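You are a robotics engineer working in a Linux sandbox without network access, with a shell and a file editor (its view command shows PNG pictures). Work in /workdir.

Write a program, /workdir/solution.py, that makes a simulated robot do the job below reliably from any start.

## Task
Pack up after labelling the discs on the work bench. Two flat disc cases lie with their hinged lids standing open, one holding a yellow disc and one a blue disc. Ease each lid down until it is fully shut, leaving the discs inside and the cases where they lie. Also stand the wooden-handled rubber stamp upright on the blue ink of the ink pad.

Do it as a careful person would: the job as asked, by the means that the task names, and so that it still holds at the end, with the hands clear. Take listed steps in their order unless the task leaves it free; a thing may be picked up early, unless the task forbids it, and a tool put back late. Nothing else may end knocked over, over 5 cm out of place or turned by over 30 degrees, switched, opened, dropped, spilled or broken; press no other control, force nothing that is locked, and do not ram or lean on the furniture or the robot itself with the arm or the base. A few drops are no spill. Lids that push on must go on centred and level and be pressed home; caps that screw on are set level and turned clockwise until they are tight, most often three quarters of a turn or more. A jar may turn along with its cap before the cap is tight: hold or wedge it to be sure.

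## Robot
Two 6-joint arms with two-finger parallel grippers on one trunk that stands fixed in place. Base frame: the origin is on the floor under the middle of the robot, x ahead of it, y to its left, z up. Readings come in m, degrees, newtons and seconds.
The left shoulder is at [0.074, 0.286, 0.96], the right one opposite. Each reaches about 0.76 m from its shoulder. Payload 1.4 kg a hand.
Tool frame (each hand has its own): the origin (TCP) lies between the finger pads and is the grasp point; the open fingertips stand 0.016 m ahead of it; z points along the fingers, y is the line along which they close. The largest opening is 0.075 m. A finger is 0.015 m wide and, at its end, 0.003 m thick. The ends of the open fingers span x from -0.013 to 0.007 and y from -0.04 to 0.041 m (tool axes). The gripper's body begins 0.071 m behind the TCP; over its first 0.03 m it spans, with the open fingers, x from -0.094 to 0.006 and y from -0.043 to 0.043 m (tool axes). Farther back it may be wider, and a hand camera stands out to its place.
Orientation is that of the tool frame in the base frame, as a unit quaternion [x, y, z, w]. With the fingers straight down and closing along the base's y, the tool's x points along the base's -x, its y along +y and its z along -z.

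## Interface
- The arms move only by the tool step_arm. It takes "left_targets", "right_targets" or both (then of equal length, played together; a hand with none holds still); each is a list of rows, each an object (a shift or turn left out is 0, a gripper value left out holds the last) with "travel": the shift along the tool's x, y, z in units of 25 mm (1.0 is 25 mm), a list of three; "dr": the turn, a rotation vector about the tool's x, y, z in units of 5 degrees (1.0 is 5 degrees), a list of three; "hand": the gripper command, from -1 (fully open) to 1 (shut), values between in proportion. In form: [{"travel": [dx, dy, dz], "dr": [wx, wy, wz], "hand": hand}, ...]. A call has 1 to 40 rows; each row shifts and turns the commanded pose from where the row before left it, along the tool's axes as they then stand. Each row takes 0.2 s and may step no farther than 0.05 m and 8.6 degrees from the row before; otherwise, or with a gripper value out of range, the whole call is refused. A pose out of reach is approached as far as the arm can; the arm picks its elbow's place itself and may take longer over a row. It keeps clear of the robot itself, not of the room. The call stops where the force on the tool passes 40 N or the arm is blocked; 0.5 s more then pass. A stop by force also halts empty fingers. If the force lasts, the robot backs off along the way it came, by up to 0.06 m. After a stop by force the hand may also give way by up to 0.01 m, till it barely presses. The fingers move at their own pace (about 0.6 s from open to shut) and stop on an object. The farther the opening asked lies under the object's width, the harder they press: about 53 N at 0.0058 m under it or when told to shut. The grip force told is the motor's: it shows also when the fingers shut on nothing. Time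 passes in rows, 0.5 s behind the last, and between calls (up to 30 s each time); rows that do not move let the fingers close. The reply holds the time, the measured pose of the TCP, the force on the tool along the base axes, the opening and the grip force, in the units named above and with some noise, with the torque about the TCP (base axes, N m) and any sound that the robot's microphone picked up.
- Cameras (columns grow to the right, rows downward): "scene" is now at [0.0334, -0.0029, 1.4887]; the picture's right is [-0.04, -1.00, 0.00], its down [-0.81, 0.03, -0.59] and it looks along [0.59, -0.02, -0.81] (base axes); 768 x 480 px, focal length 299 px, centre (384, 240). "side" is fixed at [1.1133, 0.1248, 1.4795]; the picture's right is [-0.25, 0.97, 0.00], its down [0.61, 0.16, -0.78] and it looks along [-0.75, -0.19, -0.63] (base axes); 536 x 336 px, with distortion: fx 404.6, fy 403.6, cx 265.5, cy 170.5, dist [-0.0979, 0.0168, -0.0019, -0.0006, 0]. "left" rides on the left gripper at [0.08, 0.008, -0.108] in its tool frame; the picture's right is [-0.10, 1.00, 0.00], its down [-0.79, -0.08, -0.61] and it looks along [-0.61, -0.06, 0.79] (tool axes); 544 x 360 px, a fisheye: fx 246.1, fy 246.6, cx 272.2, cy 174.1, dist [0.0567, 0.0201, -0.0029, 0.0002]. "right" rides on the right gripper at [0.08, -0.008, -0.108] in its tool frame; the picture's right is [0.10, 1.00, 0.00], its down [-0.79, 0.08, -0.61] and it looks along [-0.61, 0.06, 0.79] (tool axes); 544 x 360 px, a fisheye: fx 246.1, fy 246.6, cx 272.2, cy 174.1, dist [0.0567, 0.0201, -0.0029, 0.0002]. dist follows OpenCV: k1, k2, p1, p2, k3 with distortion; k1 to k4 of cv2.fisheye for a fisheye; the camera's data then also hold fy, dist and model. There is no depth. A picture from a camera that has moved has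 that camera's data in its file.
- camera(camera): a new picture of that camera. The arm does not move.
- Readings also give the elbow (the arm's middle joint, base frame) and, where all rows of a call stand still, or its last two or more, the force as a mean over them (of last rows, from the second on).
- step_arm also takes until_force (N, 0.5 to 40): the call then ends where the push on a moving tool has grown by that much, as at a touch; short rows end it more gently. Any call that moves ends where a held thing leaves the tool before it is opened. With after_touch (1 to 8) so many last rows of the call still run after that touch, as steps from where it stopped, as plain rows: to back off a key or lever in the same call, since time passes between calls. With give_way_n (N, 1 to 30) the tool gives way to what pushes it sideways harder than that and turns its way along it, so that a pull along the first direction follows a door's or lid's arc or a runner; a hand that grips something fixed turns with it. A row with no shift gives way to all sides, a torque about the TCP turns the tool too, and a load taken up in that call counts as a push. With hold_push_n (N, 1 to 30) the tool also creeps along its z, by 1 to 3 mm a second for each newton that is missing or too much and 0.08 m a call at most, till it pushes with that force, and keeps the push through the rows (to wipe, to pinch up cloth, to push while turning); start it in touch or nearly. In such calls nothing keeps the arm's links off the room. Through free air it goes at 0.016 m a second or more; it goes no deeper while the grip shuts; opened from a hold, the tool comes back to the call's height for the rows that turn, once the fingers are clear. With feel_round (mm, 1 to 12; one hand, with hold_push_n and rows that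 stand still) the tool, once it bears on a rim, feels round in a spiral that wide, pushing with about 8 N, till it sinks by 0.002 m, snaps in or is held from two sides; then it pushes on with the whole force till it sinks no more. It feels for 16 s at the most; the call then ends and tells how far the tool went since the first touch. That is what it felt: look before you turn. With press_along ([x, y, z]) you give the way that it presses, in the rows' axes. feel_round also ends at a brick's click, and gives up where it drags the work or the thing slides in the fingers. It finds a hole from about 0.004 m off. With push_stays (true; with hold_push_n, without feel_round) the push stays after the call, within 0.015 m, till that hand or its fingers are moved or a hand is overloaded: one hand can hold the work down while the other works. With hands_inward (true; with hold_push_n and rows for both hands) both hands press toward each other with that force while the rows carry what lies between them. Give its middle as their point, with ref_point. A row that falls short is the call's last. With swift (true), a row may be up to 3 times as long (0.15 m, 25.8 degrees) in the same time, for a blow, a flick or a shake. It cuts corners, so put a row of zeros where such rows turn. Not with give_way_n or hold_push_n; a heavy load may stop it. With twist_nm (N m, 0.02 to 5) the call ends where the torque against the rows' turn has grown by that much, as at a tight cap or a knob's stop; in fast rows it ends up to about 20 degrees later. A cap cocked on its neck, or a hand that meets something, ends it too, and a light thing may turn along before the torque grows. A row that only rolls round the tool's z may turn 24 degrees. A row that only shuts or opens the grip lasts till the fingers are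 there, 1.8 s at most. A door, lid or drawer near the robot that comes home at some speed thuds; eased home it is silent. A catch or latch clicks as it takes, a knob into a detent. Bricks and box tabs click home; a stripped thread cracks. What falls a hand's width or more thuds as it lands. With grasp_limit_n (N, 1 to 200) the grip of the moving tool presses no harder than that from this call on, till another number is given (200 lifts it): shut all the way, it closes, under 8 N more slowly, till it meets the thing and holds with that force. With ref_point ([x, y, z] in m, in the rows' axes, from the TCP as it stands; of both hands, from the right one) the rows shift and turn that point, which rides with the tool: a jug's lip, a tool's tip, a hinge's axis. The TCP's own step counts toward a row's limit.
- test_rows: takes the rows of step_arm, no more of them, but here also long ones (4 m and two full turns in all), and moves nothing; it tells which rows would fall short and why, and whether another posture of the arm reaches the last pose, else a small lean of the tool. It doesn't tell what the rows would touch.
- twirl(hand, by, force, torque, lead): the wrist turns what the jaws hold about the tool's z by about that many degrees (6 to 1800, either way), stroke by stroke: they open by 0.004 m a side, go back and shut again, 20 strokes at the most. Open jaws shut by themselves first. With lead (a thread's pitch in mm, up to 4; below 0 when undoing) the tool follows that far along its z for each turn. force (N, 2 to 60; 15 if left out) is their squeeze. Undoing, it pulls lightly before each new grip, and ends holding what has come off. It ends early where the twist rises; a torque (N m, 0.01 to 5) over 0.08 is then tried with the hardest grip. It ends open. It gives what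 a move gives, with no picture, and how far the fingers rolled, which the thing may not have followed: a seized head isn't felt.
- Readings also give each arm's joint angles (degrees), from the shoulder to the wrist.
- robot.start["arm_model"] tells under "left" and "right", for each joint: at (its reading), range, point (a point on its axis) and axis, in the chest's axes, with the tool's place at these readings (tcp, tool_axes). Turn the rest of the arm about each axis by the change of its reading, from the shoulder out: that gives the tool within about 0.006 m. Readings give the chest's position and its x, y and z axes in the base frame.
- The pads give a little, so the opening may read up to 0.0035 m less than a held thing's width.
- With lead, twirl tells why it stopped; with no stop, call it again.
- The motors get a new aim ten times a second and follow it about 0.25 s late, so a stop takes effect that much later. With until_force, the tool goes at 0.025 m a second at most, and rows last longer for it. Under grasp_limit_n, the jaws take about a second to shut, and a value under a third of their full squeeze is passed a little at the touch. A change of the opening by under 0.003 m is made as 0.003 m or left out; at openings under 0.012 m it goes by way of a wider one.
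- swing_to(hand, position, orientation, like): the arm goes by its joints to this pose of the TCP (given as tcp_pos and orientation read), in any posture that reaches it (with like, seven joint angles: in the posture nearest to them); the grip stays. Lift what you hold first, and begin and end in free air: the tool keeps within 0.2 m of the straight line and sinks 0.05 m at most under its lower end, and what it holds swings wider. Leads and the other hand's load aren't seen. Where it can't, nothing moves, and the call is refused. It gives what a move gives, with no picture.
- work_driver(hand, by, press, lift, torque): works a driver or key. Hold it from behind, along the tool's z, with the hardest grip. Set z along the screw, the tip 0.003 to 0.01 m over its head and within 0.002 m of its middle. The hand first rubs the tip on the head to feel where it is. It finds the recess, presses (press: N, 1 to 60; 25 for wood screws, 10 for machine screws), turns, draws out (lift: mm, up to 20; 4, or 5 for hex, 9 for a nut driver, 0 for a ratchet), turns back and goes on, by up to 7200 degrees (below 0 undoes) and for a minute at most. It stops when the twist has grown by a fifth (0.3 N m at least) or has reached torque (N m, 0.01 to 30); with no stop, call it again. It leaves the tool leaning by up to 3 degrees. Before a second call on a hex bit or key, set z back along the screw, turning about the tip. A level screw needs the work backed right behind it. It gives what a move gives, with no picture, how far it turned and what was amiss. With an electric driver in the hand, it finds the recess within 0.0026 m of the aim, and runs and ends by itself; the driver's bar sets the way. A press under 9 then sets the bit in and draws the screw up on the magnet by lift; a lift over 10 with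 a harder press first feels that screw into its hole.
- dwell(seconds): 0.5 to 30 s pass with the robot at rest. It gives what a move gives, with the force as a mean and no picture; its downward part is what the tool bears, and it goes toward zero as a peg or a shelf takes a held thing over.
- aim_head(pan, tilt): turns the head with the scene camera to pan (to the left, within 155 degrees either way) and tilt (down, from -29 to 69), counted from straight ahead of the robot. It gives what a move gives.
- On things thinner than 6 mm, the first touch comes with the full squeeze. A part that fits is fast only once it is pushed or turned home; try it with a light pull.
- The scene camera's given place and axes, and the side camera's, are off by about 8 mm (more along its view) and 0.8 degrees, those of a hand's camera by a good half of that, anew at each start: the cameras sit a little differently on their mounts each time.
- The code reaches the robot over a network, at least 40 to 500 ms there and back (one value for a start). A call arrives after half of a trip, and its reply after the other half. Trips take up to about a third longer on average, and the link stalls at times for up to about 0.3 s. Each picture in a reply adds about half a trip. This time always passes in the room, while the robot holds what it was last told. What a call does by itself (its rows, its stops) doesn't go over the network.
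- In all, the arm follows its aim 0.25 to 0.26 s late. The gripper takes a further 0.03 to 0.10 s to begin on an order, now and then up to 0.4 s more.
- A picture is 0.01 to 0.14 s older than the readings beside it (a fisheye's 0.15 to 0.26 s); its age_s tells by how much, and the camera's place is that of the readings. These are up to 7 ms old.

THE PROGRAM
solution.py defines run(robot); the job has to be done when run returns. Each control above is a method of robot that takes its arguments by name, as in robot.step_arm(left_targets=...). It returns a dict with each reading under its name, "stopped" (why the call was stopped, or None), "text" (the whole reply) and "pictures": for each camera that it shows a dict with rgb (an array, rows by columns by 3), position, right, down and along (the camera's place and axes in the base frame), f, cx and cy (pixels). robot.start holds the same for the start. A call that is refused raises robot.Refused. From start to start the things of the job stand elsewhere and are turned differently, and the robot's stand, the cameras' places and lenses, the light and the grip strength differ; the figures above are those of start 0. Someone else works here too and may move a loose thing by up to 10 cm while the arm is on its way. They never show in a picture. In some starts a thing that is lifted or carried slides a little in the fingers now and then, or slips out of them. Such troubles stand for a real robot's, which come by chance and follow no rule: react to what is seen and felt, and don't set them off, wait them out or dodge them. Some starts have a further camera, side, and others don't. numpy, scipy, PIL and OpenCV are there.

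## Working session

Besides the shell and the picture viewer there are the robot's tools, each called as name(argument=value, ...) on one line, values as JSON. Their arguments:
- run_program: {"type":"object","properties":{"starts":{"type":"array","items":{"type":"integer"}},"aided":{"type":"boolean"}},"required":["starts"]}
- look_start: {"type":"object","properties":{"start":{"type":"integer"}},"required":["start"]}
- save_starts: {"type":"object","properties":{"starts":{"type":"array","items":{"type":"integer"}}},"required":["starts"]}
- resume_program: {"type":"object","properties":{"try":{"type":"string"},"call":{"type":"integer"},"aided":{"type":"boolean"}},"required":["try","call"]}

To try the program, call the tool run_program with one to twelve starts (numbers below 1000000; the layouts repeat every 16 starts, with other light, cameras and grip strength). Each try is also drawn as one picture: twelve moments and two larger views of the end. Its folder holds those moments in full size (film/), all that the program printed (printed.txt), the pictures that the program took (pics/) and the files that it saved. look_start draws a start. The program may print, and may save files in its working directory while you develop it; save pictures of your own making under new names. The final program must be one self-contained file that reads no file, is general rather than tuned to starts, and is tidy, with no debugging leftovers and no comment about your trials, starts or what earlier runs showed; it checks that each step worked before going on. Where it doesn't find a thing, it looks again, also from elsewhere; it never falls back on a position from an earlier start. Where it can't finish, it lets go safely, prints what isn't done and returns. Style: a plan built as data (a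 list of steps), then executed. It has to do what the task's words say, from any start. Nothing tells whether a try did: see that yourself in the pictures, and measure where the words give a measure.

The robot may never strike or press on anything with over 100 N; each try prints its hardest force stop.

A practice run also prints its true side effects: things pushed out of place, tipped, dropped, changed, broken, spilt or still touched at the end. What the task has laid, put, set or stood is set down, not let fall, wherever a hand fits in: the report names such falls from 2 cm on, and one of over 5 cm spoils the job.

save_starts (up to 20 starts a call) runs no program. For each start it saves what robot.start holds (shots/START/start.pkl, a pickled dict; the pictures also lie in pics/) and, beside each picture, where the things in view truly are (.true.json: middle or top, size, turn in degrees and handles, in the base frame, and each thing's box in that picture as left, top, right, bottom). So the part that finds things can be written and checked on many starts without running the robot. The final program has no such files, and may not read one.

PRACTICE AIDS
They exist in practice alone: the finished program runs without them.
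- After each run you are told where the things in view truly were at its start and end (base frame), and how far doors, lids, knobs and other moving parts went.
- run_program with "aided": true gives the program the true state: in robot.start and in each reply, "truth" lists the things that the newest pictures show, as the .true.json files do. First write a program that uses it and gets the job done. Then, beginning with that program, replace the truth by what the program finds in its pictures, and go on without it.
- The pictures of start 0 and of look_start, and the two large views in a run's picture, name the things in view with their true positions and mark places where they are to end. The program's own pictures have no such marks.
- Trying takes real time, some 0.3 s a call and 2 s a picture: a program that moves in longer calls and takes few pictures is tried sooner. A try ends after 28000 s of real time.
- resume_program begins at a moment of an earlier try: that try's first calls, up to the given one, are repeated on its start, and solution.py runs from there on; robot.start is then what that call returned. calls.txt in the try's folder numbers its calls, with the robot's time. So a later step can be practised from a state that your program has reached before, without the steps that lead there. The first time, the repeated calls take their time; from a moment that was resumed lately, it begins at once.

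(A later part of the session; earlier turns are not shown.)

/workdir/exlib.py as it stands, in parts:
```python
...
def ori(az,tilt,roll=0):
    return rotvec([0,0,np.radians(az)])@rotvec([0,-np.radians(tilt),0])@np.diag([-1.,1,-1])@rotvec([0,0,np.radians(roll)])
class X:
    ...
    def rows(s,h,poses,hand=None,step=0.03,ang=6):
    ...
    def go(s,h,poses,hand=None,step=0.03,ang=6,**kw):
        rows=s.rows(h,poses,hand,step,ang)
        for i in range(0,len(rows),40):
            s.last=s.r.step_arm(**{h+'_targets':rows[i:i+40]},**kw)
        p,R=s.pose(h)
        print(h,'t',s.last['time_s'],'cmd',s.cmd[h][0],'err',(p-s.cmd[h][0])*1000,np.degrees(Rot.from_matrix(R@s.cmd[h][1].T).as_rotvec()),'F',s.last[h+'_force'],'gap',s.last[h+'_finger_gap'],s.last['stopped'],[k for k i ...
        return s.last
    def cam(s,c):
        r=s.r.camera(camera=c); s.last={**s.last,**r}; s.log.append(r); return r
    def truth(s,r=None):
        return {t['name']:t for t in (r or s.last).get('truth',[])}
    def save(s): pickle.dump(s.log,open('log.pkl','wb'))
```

run_program(starts=[0,1,4,8], aided=true)

```text
start 0: the program ran to its end; ended at 14 s after 5 calls; force stops 0; side effects: none; picture: runs/004_start0/film.png
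truly, at the start (base frame, m): mix disc case lid middle [0.5, -0.297, 0.833], turned to 100.0 degrees (shut 0.0, open 170.0); backup disc case lid middle [0.5, 0.053, 0.833], turned to 100.0 degrees (shut 0.0, open 170.0); rubber stamp middle [0.33, -0.05, 0.799], turned 13.0 degrees; ink pad top [0.643, -0.19, 0.774], turned -6.0 degrees; backup disc case middle [0.5, 0.122, 0.764], turned -180.0 degrees; backup disc middle [0.5, 0.13, 0.765], turned -180.0 degrees; mix disc middle [0.5, -0.22, 0.765], turned -180.0 degrees; mix disc case middle [0.5, -0.228, 0.764], turned -180.0 degrees
truly, at the end (base frame, m): mix disc case lid middle [0.5, -0.221, 0.77], turned to -0.0 degrees (shut 0.0, open 170.0); backup disc case lid middle [0.5, 0.053, 0.833], turned to 100.0 degrees (shut 0.0, open 170.0); rubber stamp middle [0.33, -0.05, 0.799], turned 13.0 degrees; ink pad top [0.643, -0.19, 0.774], turned -6.0 degrees; mix disc middle [0.5, -0.219, 0.765], turned -180.0 degrees; mix disc case middle [0.5, -0.228, 0.764], turned -180.0 degrees; ink pad middle [0.647, -0.154, 0.768], turned -6.0 degrees; duster middle [0.644, -0.435, 0.761], its own corners [[0.533, -0.555, 0.761], [0.749, -0.549, 0.763], [0.746, -0.331, 0.764], [0.531, -0.335, 0.762]], 100% lying open; backup disc case middle [0.5, 0.122, 0.764], turned -180.0 degrees; backup disc middle [0.5, 0.13, 0.765], turned -180.0 degrees; desk fan speed dial middle [0.865, -0.32, 0.807], turned to 0.0 degrees (shut 0.0, open 120.0); sponge middle [0.915, -0.05, 0.776]
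truly, parts that move: mix disc case lid turns from 0 (shut) to 170 (open) degrees: 100 at the start, -0 to 100 on the way, -0 at the end; backup disc case lid turns from 0 (shut) to 170 (open) degrees: 100 at the start, 100 to 100 on the way, 100 at the end; desk fan vanes turns from 0 (shut) to 180 (open) degrees: -0 at the start, -0 to -0 on the way, -0 at the end; desk fan speed dial turns from 0 (shut) to 120 (open) degrees: 0 at the start, 0 to 0 on the way, 0 at the end
right t 2.7 cmd [ 0.4917 -0.3448  0.9745] err [-4.4826 -0.7231  0.3642] [-0.4037  0.4897 -0.2661] F [1.3, -0.9, 0.0] gap 0.0 None []
right t 4.4 cmd [ 0.4917 -0.3448  0.8545] err [-0.1826 -2.7231  5.7642] [-0.4366 -0.3718 -0.3383] F [0.1, 0.0, 2.9] gap 0.0 None []
right t 8.1 cmd [ 0.4917 -0.2704  0.8711] err [-0.8826 -1.9515 -3.575 ] [-0.0242  0.798  -0.1166] F [3.1, -1.0, -0.1] gap 0.0 None []
step 6 11.6 {'name': 'mix disc case lid', 'centre': [0.5, -0.221, 0.77], 'handles': [[0.5, -0.159, 0.77]], 'moves': 'turns', 'axis': [1.0, 0.0, 0.0], 'pivot': [0.501, -0.285, 0.77], 'now': -0.0, 'shut_open': [0.0, 170.0]} [0.4937, -0.2012, 0.7874] click None
None

start 1: the program ran to its end; ended at 12 s after 5 calls; force stops 0; side effects: mix case lid is still touched; picture: runs/004_start1/film.png
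truly, at the start (base frame, m): mix disc case lid middle [0.5, -0.297, 0.833], turned to 100.0 degrees (shut 0.0, open 170.0); backup disc case lid middle [0.5, 0.053, 0.833], turned to 100.0 degrees (shut 0.0, open 170.0); rubber stamp middle [0.501, -0.081, 0.799], turned -176.0 degrees; ink pad top [0.61, -0.1, 0.774], turned -6.0 degrees; backup disc middle [0.5, 0.13, 0.765], turned -180.0 degrees; backup disc case middle [0.5, 0.122, 0.764], turned -180.0 degrees; mix disc case middle [0.5, -0.228, 0.764], turned -180.0 degrees; mix disc middle [0.5, -0.22, 0.765], turned -180.0 degrees
truly, at the end (base frame, m): mix disc case lid middle [0.501, -0.22, 0.77], turned to -0.0 degrees (shut 0.0, open 170.0); backup disc case lid middle [0.5, 0.053, 0.833], turned to 100.0 degrees (shut 0.0, open 170.0); rubber stamp middle [0.501, -0.081, 0.799], turned -176.0 degrees; ink pad top [0.61, -0.1, 0.774], turned -6.0 degrees; mix disc middle [0.501, -0.219, 0.765], turned -180.0 degrees; mix disc case middle [0.501, -0.227, 0.764], turned -180.0 degrees; ink pad middle [0.614, -0.064, 0.768], turned -6.0 degrees; duster middle [0.644, -0.435, 0.761], its own corners [[0.533, -0.555, 0.761], [0.749, -0.549, 0.763], [0.746, -0.331, 0.764], [0.531, -0.335, 0.762]], 100% lying open; backup disc case middle [0.5, 0.122, 0.764], turned -180.0 degrees; backup disc middle [0.5, 0.13, 0.765], turned -180.0 degrees; desk fan speed dial middle [0.865, -0.32, 0.807], turned to 0.0 degrees (shut 0.0, open 120.0); sponge middle [0.915, -0.05, 0.776]
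truly, parts that move: mix disc case lid turns from 0 (shut) to 170 (open) degrees: 100 at the start, -0 to 100 on the way, -0 at the end; backup disc case lid turns from 0 (shut) to 170 (open) degrees: 100 at the start, 100 to 100 on the way, 100 at the end; desk fan vanes turns from 0 (shut) to 180 (open) degrees: -0 at the start, -0 to -0 on the way, -0 at the end; desk fan speed dial turns from 0 (shut) to 120 (open) degrees: 0 at the start, 0 to 0 on the way, 0 at the end
right t 2.7 cmd [ 0.4917 -0.3448  0.9745] err [-4.8826 -1.4231 -0.3358] [-0.4275  0.5966 -0.2587] F [-1.6, -0.9, -0.6] gap 0.0 None []
right t 4.2 cmd [ 0.4917 -0.3448  0.8545] err [ 1.0174 -2.6231  6.3642] [-0.5768 -0.4029 -0.2652] F [0.9, 0.1, 2.2] gap 0.0 None []
right t 7.7 cmd [ 0.4917 -0.2704  0.8711] err [-0.6826 -1.0515 -3.975 ] [-0.0084  0.9133  0.1379] F [4.8, -1.0, -0.3] gap 0.0 None []
step 12 9.7 {'name': 'mix disc case lid', 'centre': [0.501, -0.22, 0.77], 'handles': [[0.5, -0.159, 0.77]], 'moves': 'turns', 'axis': [1.0, 0.0, 0.0], 'pivot': [0.501, -0.285, 0.77], 'now': -0.0, 'shut_open': [0.0, 170.0]} [0.4963, -0.2003, 0.7911] click None
None

start 4: the program ran to its end; ended at 11 s after 5 calls; force stops 0; side effects: mix case lid is still touched; picture: runs/004_start4/film.png
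truly, at the start (base frame, m): mix disc case lid middle [0.5, -0.297, 0.833], turned to 100.0 degrees (shut 0.0, open 170.0); backup disc case lid middle [0.5, 0.053, 0.833], turned to 100.0 degrees (shut 0.0, open 170.0); rubber stamp middle [0.345, 0.082, 0.799], turned 171.0 degrees; ink pad top [0.69, -0.042, 0.774], turned 82.0 degrees; backup disc middle [0.5, 0.13, 0.765], turned -180.0 degrees; backup disc case middle [0.5, 0.122, 0.764], turned -180.0 degrees; mix disc case middle [0.5, -0.228, 0.764], turned -180.0 degrees; mix disc middle [0.5, -0.22, 0.765], turned -180.0 degrees; track sheet middle [0.58, 0.39, 0.76], turned -86.0 degrees
truly, at the end (base frame, m): mix disc case lid middle [0.503, -0.219, 0.77], turned to -0.0 degrees (shut 0.0, open 170.0); backup disc case lid middle [0.5, 0.053, 0.833], turned to 100.0 degrees (shut 0.0, open 170.0); rubber stamp middle [0.345, 0.082, 0.799], turned 171.0 degrees; ink pad top [0.69, -0.042, 0.774], turned 82.0 degrees; mix disc middle [0.503, -0.218, 0.765], turned 180.0 degrees; mix disc case middle [0.503, -0.226, 0.764], turned 180.0 degrees; ink pad middle [0.654, -0.037, 0.768], turned 82.0 degrees; duster middle [0.644, -0.435, 0.761], its own corners [[0.533, -0.555, 0.761], [0.749, -0.549, 0.763], [0.746, -0.331, 0.764], [0.531, -0.335, 0.762]], 100% lying open; backup disc middle [0.5, 0.13, 0.765], turned -180.0 degrees; backup disc case middle [0.5, 0.122, 0.764], turned -180.0 degrees; desk fan speed dial middle [0.865, -0.32, 0.807], turned to 0.0 degrees (shut 0.0, open 120.0); kitchen scale tare button middle [0.754, 0.145, 0.779], slid to -0.0 (shut 0.0, open 0.002); sponge middle [0.915, -0.05, 0.776]; track sheet middle [0.58, 0.39, 0.76], turned -86.0 degrees
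truly, parts that move: mix disc case lid turns from 0 (shut) to 170 (open) degrees: 100 at the start, -0 to 100 on the way, -0 at the end; backup disc case lid turns from 0 (shut) to 170 (open) degrees: 100 at the start, 100 to 100 on the way, 100 at the end; desk fan speed dial turns from 0 (shut) to 120 (open) degrees: 0 at the start, 0 to 0 on the way, 0 at the end; desk fan vanes turns from 0 (shut) to 180 (open) degrees: -0 at the start, -0 to -0 on the way, -0 at the end; kitchen scale tare button slides from 0 (shut) to 2 (open) mm: -0 at the start, -0 to -0 on the way, -0 at the end
right t 2.7 cmd [ 0.4917 -0.3448  0.9745] err [-4.2826 -1.9231 -0.1358] [-0.4293  0.26   -0.4212] F [-7.1, 1.8, -2.1] gap 0.0 None []
right t 4.2 cmd [ 0.4917 -0.3448  0.8545] err [ 2.8174 -4.1231  5.0642] [-0.5955 -0.6665 -0.397 ] F [-0.9, -0.4, 2.5] gap 0.0 None []
right t 7.8 cmd [ 0.4917 -0.2704  0.8711] err [-0.7826 -2.2515 -4.175 ] [-0.0678  0.6759  0.0893] F [4.6, -1.8, -0.5] gap 0.0 None []
step 18 9.4 {'name': 'mix disc case lid', 'centre': [0.503, -0.219, 0.77], 'handles': [[0.504, -0.158, 0.77]], 'moves': 'turns', 'axis': [1.0, 0.0, 0.0], 'pivot': [0.503, -0.284, 0.77], 'now': -0.0, 'shut_open': [0.0, 170.0]} [0.5016, -0.2002, 0.7967] click None
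None

start 8: the program ran to its end; ended at 10 s after 5 calls; force stops 0; side effects: none; picture: runs/004_start8/film.png
truly, at the start (base frame, m): mix disc case lid middle [0.5, -0.297, 0.833], turned to 100.0 degrees (shut 0.0, open 170.0); backup disc case lid middle [0.5, 0.053, 0.833], turned to 100.0 degrees (shut 0.0, open 170.0); rubber stamp middle [0.399, -0.096, 0.799], turned 81.0 degrees; ink pad top [0.521, -0.056, 0.774], turned -82.0 degrees; backup disc case middle [0.5, 0.122, 0.764], turned -180.0 degrees; backup disc middle [0.5, 0.13, 0.765], turned -180.0 degrees; ink pad middle [0.557, -0.051, 0.768], turned -82.0 degrees; mix disc case middle [0.5, -0.228, 0.764], turned -180.0 degrees; mix disc middle [0.5, -0.22, 0.765], turned -180.0 degrees
truly, at the end (base frame, m): mix disc case lid middle [0.501, -0.221, 0.77], turned to -0.0 degrees (shut 0.0, open 170.0); backup disc case lid middle [0.5, 0.053, 0.833], turned to 100.0 degrees (shut 0.0, open 170.0); rubber stamp middle [0.399, -0.096, 0.799], turned 81.0 degrees; ink pad top [0.521, -0.056, 0.774], turned -82.0 degrees; mix disc middle [0.501, -0.219, 0.765], turned -180.0 degrees; mix disc case middle [0.501, -0.227, 0.764], turned -180.0 degrees; ink pad middle [0.557, -0.051, 0.768], turned -82.0 degrees; duster middle [0.644, -0.435, 0.761], its own corners [[0.533, -0.555, 0.761], [0.749, -0.549, 0.763], [0.746, -0.331, 0.764], [0.531, -0.335, 0.762]], 100% lying open; backup disc case middle [0.5, 0.122, 0.764], turned -180.0 degrees; backup disc middle [0.5, 0.13, 0.765], turned -180.0 degrees; desk fan speed dial middle [0.865, -0.32, 0.807], turned to 0.0 degrees (shut 0.0, open 120.0); kitchen scale tare button middle [0.754, 0.145, 0.779],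 slid to -0.0 (shut 0.0, open 0.002); sponge middle [0.915, -0.05, 0.776]
truly, parts that move: mix disc case lid turns from 0 (shut) to 170 (open) degrees: 100 at the start, -0 to 100 on the way, -0 at the end; backup disc case lid turns from 0 (shut) to 170 (open) degrees: 100 at the start, 100 to 100 on the way, 100 at the end; desk fan vanes turns from 0 (shut) to 180 (open) degrees: -0 at the start, -0 to -0 on the way, -0 at the end; desk fan speed dial turns from 0 (shut) to 120 (open) degrees: 0 at the start, 0 to 0 on the way, 0 at the end; kitchen scale tare button slides from 0 (shut) to 2 (open) mm: -0 at the start, -0 to -0 on the way, -0 at the end
right t 2.6 cmd [ 0.4917 -0.3448  0.9745] err [-6.0826 -1.9231  1.9642] [-0.3701  0.4973 -0.3729] F [-8.9, 0.3, -3.8] gap 0.0 None []
right t 4.0 cmd [ 0.4917 -0.3448  0.8545] err [ 1.5174 -1.5231  6.2642] [-0.3899 -0.3969 -0.0676] F [1.0, -0.1, 3.1] gap 0.0 None []
right t 7.4 cmd [ 0.4917 -0.2704  0.8711] err [-1.4826 -1.2515 -3.775 ] [-0.0889  0.9301 -0.0261] F [1.4, -1.0, 1.0] gap 0.0 None []
step 25 8.6 {'name': 'mix disc case lid', 'centre': [0.501, -0.221, 0.77], 'handles': [[0.501, -0.159, 0.77]], 'moves': 'turns', 'axis': [1.0, 0.0, 0.0], 'pivot': [0.501, -0.285, 0.77], 'now': -0.0, 'shut_open': [0.0, 170.0]} [0.4958, -0.1999, 0.7895] click None
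None
```

```bash
cd /workdir; cat exlib.py > solution.py; cat >> solution.py <<'E'
def run(robot):
    x=X(robot)
    T=x.truth()
    L=T['mix disc case lid']; pv=np.array(L['pivot'])
    R=ori(25,35)
    def at(a,r=0.09,off=0.004):
        a=np.radians(a); tip=pv+r*np.array([0,np.cos(a),np.sin(a)])+off*np.array([0,-np.sin(a),np.cos(a)])
        return tip-0.016*R[:,2],R
    p,_=at(125)
    x.go('left',[([0.25,0.42,1.02],ori(20,0))])
    x.go('right',[(p+[0,0,0.12],R)],hand=1)
    x.go('right',[(p,R)])
    r=robot.step_arm(right_targets=x.rows('right',[(p+[0,0.14,0],R)],step=0.149),swift=True)
    print('flick',x.truth(r)['mix disc case lid']['now'],r.get('heard'),r['stopped'])
    r=robot.dwell(seconds=1); print(r.get('heard'))
    K=np.array(T['rubber stamp']['handles'][0])
    x.go('right',[(x.cmd['right'][0]+[0,0,0.1],R)],hand=-1)
    R=ori(45,58)
    x.go('right',[(K-0.10*R[:,2]+[0,0,0.08],R)])
    x.cam('scene')
    for d in (0.10,0.06,0.03,0.0):
        x.go('right',[(K-d*R[:,2]-[0,0,0.004],R)],step=0.015); x.go('right',[x.cmd['right']]); x.cam('right')
    r=x.go('right',[x.cmd['right']]*6,hand=1,grasp_limit_n=25); print(r['right_finger_force'],x.truth(r)['rubber stamp'])
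    x.cam('right'); x.cam('side'); x.cam('scene')
    r=x.go('right',[(K+[0,0,0.06],R)],step=0.015); print(r['right_finger_force'],x.truth(r)['rubber stamp'],r['right_tcp_pos'])
    x.cam('right'); x.cam('side'); x.cam('scene')
    r=x.go('right',[(K+[0,0,0.06],ori(45,30))],step=0.015); print(r['right_finger_force'],x.truth(r)['rubber stamp'],r['right_tcp_pos'])
    x.cam('right'); x.cam('side'); x.cam('scene')
    x.save()
E
```

```text
(no output)
```

run_program(starts=[14], aided=true)

```text
start 14: the program ran to its end; ended at 35 s after 32 calls; force stops 0; side effects: stamp is still touched; picture: runs/005_start14/film.png
truly, at the start (base frame, m): mix disc case lid middle [0.5, -0.297, 0.833], turned to 100.0 degrees (shut 0.0, open 170.0); backup disc case lid middle [0.5, 0.053, 0.833], turned to 100.0 degrees (shut 0.0, open 170.0); rubber stamp middle [0.433, -0.017, 0.799], turned -70.0 degrees; ink pad top [0.571, -0.071, 0.774], turned -87.0 degrees; backup disc case middle [0.5, 0.122, 0.764], turned -180.0 degrees; backup disc middle [0.5, 0.13, 0.765], turned -180.0 degrees; mix disc case middle [0.5, -0.228, 0.764], turned -180.0 degrees; ink pad middle [0.607, -0.069, 0.768], turned -87.0 degrees; mix disc middle [0.5, -0.22, 0.765], turned -180.0 degrees
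truly, at the end (base frame, m): mix disc case lid middle [0.501, -0.208, 0.77], turned to -0.0 degrees (shut 0.0, open 170.0); backup disc case lid middle [0.5, 0.053, 0.833], turned to 100.0 degrees (shut 0.0, open 170.0); rubber stamp middle [0.432, -0.025, 0.868], turned -72.0 degrees; ink pad top [0.571, -0.071, 0.774], turned -87.0 degrees; backup disc case middle [0.5, 0.122, 0.764], turned -180.0 degrees; ink pad middle [0.607, -0.069, 0.768], turned -87.0 degrees; backup disc middle [0.5, 0.13, 0.765], turned -180.0 degrees; mix disc middle [0.501, -0.206, 0.765], turned -178.0 degrees; mix disc case middle [0.501, -0.215, 0.764], turned -178.0 degrees; track sheet middle [0.58, 0.39, 0.76], turned -86.0 degrees
truly, parts that move: mix disc case lid turns from 0 (shut) to 170 (open) degrees: 100 at the start, -0 to 100 on the way, -0 at the end; backup disc case lid turns from 0 (shut) to 170 (open) degrees: 100 at the start, 100 to 100 on the way, 100 at the end; desk fan vanes turns from 0 (shut) to 180 (open) degrees: -0 at the start, -0 to -0 on the way, -0 at the end; desk fan speed dial turns from 0 (shut) to 120 (open) degrees: 0 at the start, 0 to 0 on the way, 0 at the end
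 0.0 None []
right t 7.3 cmd [ 0.4917 -0.3448  0.8545] err [ 0.3174 -1.7231  4.7642] [-0.5796 -0.5509 -0.1423] F [-0.4, -1.8, 3.4] gap 0.0 None []
flick 19.3 None None
click
right t 11.4 cmd [ 0.4917 -0.2048  0.9545] err [-2.6826  0.4769 -6.8358] [-0.1514  0.7346  0.334 ] F [3.0, 0.1, -2.2] gap 0.075 None []
right t 13.3 cmd [ 0.373 -0.077  0.954] err [ 3.4661 -0.0339 -1.7919] [-0.4619  0.41   -0.1326] F [3.8, 1.8, 0.7] gap 0.075 None []
right t 15.5 cmd [ 0.373 -0.077  0.87 ] err [ 1.0661 -0.2339  3.0081] [-0.0543 -0.3124 -0.0554] F [1.0, -0.1, 2.6] gap 0.075 None []
right t 16.6 cmd [ 0.373 -0.077  0.87 ] err [ 1.1661 -0.1339  2.3081] [-0.0927 -0.2199 -0.0342] F [-0.6, -0.6, 2.3] gap 0.075 None []
right t 18.2 cmd [ 0.397  -0.053   0.8488] err [-3.4204 -2.5204 -1.3952] [-0.1518  0.4183  0.3346] F [-4.1, -3.3, 2.6] gap 0.075 None []
right t 19.1 cmd [ 0.397  -0.053   0.8488] err [-3.4204 -2.5204 -1.3952] [-0.2031  0.3969  0.427 ] F [-2.6, -2.3, 1.9] gap 0.075 None []
right t 20.5 cmd [ 0.415  -0.035   0.8329] err [-3.3102 -3.8102  0.1024] [-0.1518  0.4183  0.3346] F [-2.3, -1.8, 0.7] gap 0.075 None []
right t 21.4 cmd [ 0.415  -0.035   0.8329] err [-3.4102 -3.6102  0.1024] [-0.2444  0.38    0.2833] F [-2.6, -2.8, 1.8] gap 0.075 None []
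right t 22.8 cmd [ 0.433 -0.017  0.817] err [-3.1 -3.   0.9] [-0.0922  0.2745  0.3518] F [-3.6, -3.6, 2.4] gap 0.075 None []
right t 23.7 cmd [ 0.433 -0.017  0.817] err [-3.1 -3.   1. ] [-0.1435  0.2531  0.4443] F [-2.7, -3.1, 1.5] gap 0.075 None []
right t 28.3 cmd [ 0.433 -0.017  0.817] err [-1.5 -1.6  1. ] [-0.1139 -0.1685 -0.0725] F [-1.7, -1.5, 1.0] gap 0.0294 None []
22.6 {'name': 'rubber stamp', 'centre': [0.438, -0.021, 0.799], 'size': [0.062, 0.032, 0.078], 'yaw': -73.0, 'tilt': 1, 'foot_top_z': [0.76, 0.839], 'handles': [[0.438, -0.022, 0.821]]}
right t 30.9 cmd [ 0.433 -0.017  0.881] err [ -4.   -3.4 -10.8] [-0.9302  0.9877  0.0521] F [-0.6, -1.5, -3.8] gap 0.0294 None []
22.1 {'name': 'rubber stamp', 'centre': [0.435, -0.023, 0.851], 'size': [0.062, 0.032, 0.078], 'yaw': -73.0, 'tilt': 2, 'foot_top_z': [0.811, 0.89], 'handles': [[0.435, -0.023, 0.873]]} [0.429, -0.0204, 0.8702]
right t 33.5 cmd [ 0.433 -0.017  0.881] err [-1.9 -1.6  1.5] [ 0.1407 -0.148  -0.3184] F [-4.6, -4.9, -1.9] gap 0.0291 None []
20.3 {'name': 'rubber stamp', 'centre': [0.432, -0.025, 0.868], 'size': [0.062, 0.032, 0.078], 'yaw': -72.0, 'tilt': 28, 'foot_top_z': [0.822, 0.914], 'handles': [[0.44, -0.019, 0.887]]} [0.4311, -0.0186, 0.8825]
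```

```bash
cd /workdir; cat > mont.py <<'E'
import sys,glob
from PIL import Image,ImageDraw
out=sys.argv[1]; cols=int(sys.argv[2]); fs=sys.argv[3:]
ims=[Image.open(f).convert('RGB') for f in fs]
w=max(i.width for i in ims); h=max(i.height for i in ims)
M=Image.new('RGB',(w*cols,h*((len(ims)+cols-1)//cols)))
for k,(i,f) in enumerate(zip(ims,fs)):
    ImageDraw.Draw(i).text((3,3),f.replace('runs/','').replace('pics/',''),fill=(255,255,0)); M.paste(i,((k%cols)*w,(k//cols)*h))
M.save(out)
E
python3 mont.py pics/a.png 3 $(ls runs/005_start14/pics/*_right.png | tail -7) $(ls runs/005_start14/pics/*_side.png | tail -2)
```

```text
(no output)
```

View /workdir/pics/a.png

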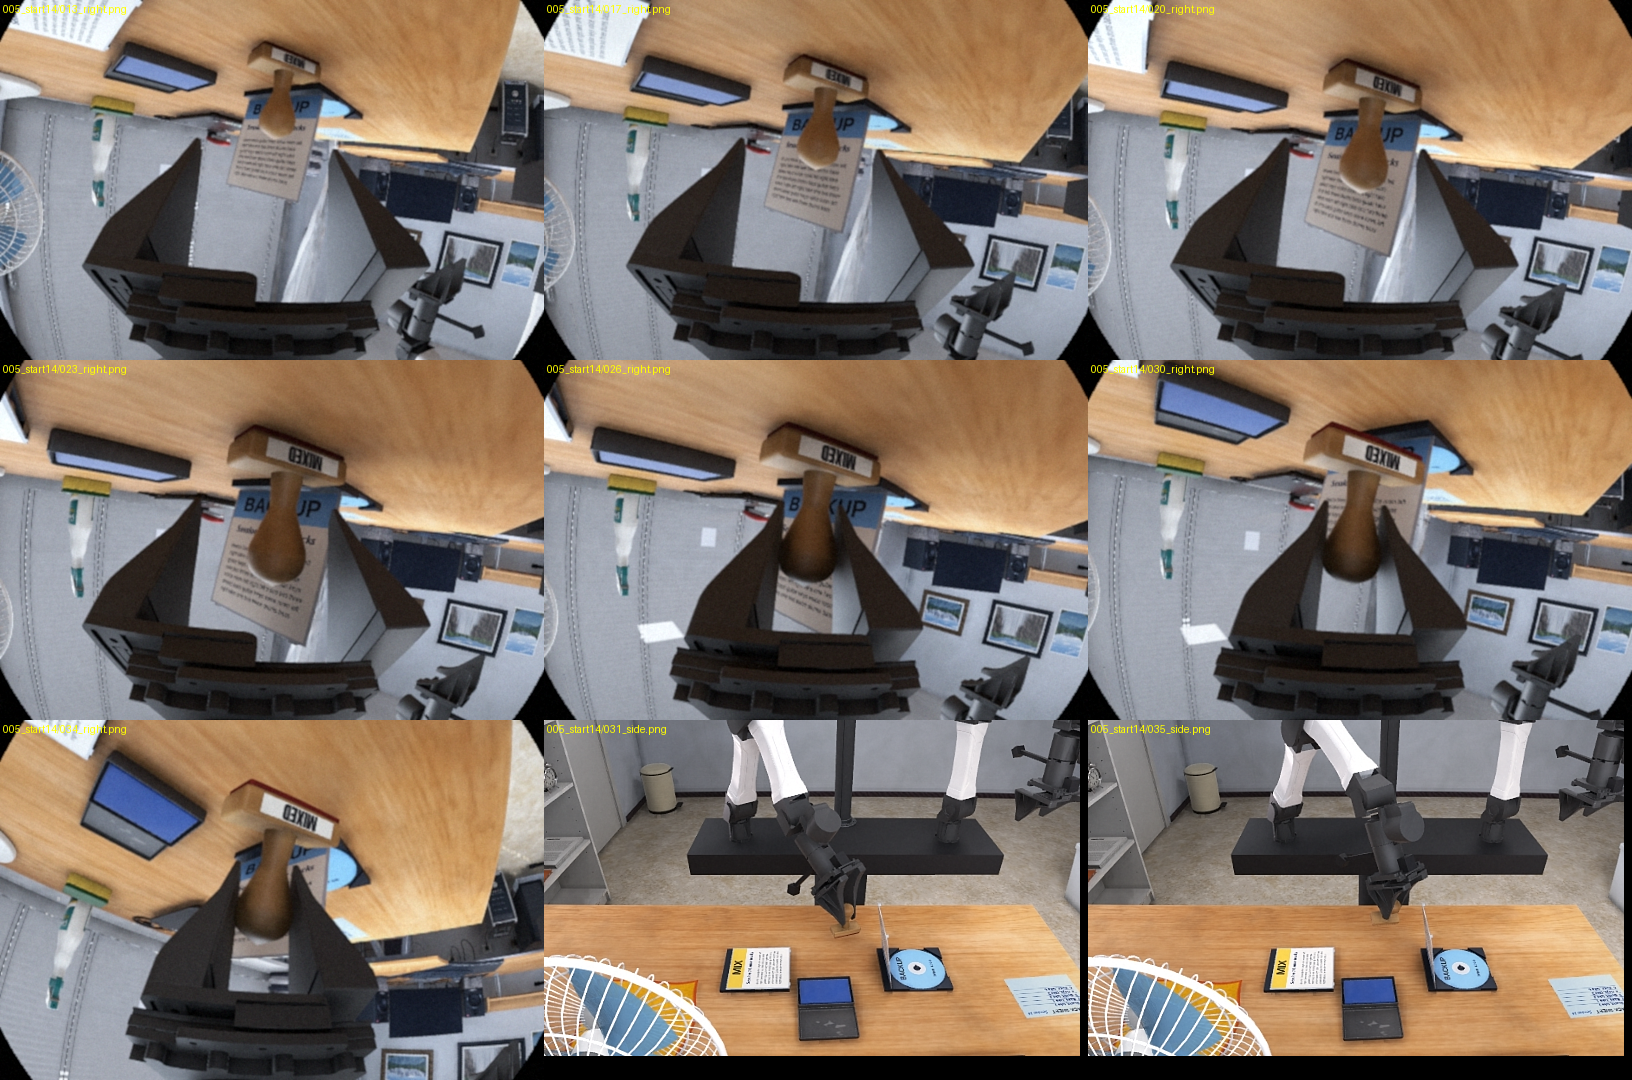

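```bash
cd /workdir; python3 -c "
import importlib
for m in ('torch','sklearn','skimage','matplotlib','numba','mujoco','pyflakes'):
    print(m, importlib.util.find_spec(m) is not None)
" 2>&1 | tail -8; python3 -c "
from PIL import Image
a=Image.open('runs/005_start14/pics/023_right.png').crop((200,50,380,240)).resize((900,950),Image.BICUBIC)
b=Image.open('runs/005_start14/pics/034_right.png').crop((200,50,380,240)).resize((900,950),Image.BICUBIC)
M=Image.new('RGB',(1800,950)); M.paste(a,(0,0)); M.paste(b,(900,0)); M.save('pics/a.png')"
```

```text
Traceback (most recent call last):
  File "<string>", line 4, in <module>
    print(m, importlib.util.find_spec(m) is not None)
             ^^^^^^^^^^^^^^
AttributeError: module 'importlib' has no attribute 'util'
```

View /workdir/pics/a.png

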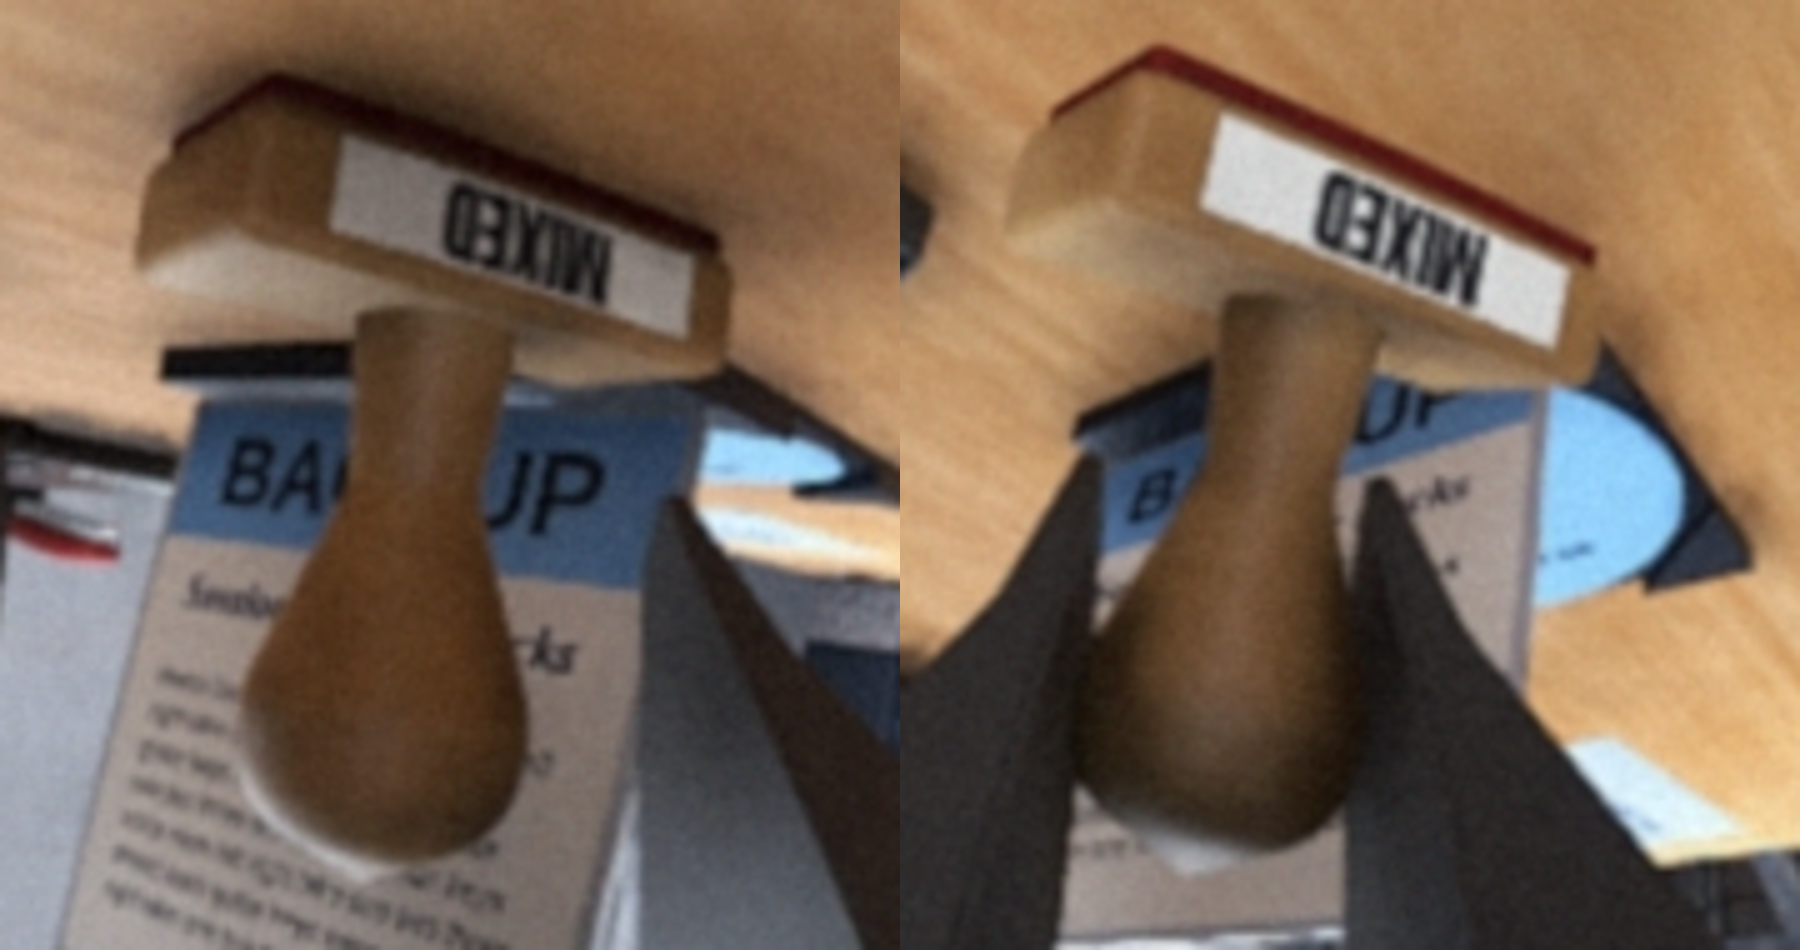

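```bash
cd /workdir; cat > geo.py <<'E'
import numpy as np, pickle, cv2
from scipy.optimize import least_squares
from scipy.spatial.transform import Rotation as Rot
np.set_printoptions(precision=4,suppress=True,linewidth=200)
L=pickle.load(open('runs/005_start14/log.pkl','rb'))
P=[r['pictures']['right'] for r in L if 'right' in r['pictures']]
c=P[3]; print({k:v for k,v in c.items() if k!='rgb'})
def proj(c,X):
    d=X-c['position']; x,y,z=d@c['right'],d@c['down'],d@c['along']
    r=np.hypot(x,y); th=np.arctan2(r,z); k=c['dist']
    td=th*(1+k[0]*th**2+k[1]*th**4+k[2]*th**6+k[3]*th**8)
    return np.stack([c['cx']+c['f']*td*x/r,c['cy']+c['fy']*td*y/r],-1)
def px(u,v): return np.array([200+(u+.5)/5-.5,50+(v+.5)/5-.5])
# picked points in the zoom of the standing stamp
rub=[px(275,75),px(718,240),px(178,138)]
lab=[px(345,135),px(695,258),px(330,230),px(688,337)]
top=px(365,885)
prof=[(357,315,515,325),(353,400,505,410),(350,480,487,490),(300,570,505,580),(262,640,522,650),(243,700,528,710),(245,770,520,775),(275,830,480,835)]
yaw=np.radians(-70); R0=Rot.from_rotvec([0,0,yaw]).as_matrix(); p0=np.array([0.433,-0.017,0.76])
def W(x,X): return (Rot.from_rotvec(x[3:6]).as_matrix()@R0@np.array(X,float).T).T+p0+x[:3]
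def res(x):
    a,b,lw,l0,l1=x[6:]
    r=[(proj(c,W(x,[[a,-b,0],[-a,-b,0],[a,b,0]]))-rub).ravel(),(proj(c,W(x,[[lw,-.016,l0],[-lw,-.016,l0],[lw,-.016,l1],[-lw,-.016,l1]]))-lab).ravel(),(proj(c,W(x,[[0,0,.078]]))-top).ravel(),x[3:6]*10,x[:3]*50]
    return np.concatenate(r)
s=least_squares(res,[0,0,0,0,0,0,.029,.014,.024,.005,.017]); print(s.x,res(s.x))
x=s.x
for u0,v0,u1,v1 in prof:
    def rr(y):
        C=W(x,[[0,0,y[0]]])[0]; ax=W(x,[[0,0,1]])[0]-W(x,[[0,0,0]])[0]; n=np.cross(ax,C-c['position']); n/=np.linalg.norm(n)
        a=proj(c,np.array([C+y[1]*n,C-y[1]*n])); return np.r_[a.mean(0)[1]-(px(u0,v0)+px(u1,v1))[1]/2,np.linalg.norm(a[0]-a[1])-np.linalg.norm(px(u0,v0)-px(u1,v1))]
    print(least_squares(rr,[.04,.01]).x)
im=cv2.resize(c['rgb'][50:240,200:380],None,fx=5,fy=5,interpolation=cv2.INTER_CUBIC)
for z in (0.003,0.02):
    for X in [[sx*.031,sy*.016,z] for sx in(-1,1) for sy in (-1,1)]:
        u=(proj(c,W(x,[X]))[0]-[200,50]+.5)*5-.5; cv2.circle(im,tuple(u.astype(int)),4,(0,255,0),-1)
cv2.imwrite('pics/a.png',im[...,::-1])
E
python3 geo.py
```

```text
{'position': array([ 0.3417, -0.1201,  0.8076]), 'right': array([-0.7453,  0.6619, -0.0798]), 'down': array([-0.1202, -0.0155,  0.9926]), 'along': array([0.6557, 0.7494, 0.0912]), 'f': 246.1, 'cx': 272.2, 'cy': 174.1, 'fy': 246.6, 'dist': array([ 0.0567,  0.0201, -0.0029,  0.0002]), 'model': 'fisheye', 'age_s': 0.217}
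[-0.0069  0.003   0.0106  0.0768  0.0033 -0.0184  0.0285  0.0123  0.0222  0.005   0.0141] [-0.2955  0.0821 -0.206  -0.6875 -0.2012  0.6108  0.1299 -0.0635  0.4043  0.1372  0.4061 -0.1734  0.151   0.2921 -0.4276 -0.2246  0.7675  0.0331 -0.1837 -0.3474  0.1495  0.5325]
[0.0156 0.0087]
[0.0251 0.0083]
[0.0339 0.0074]
[0.0437 0.0111]
[0.0514 0.0141]
[0.058  0.0155]
[0.0655 0.0151]
[0.0722 0.0113]
```

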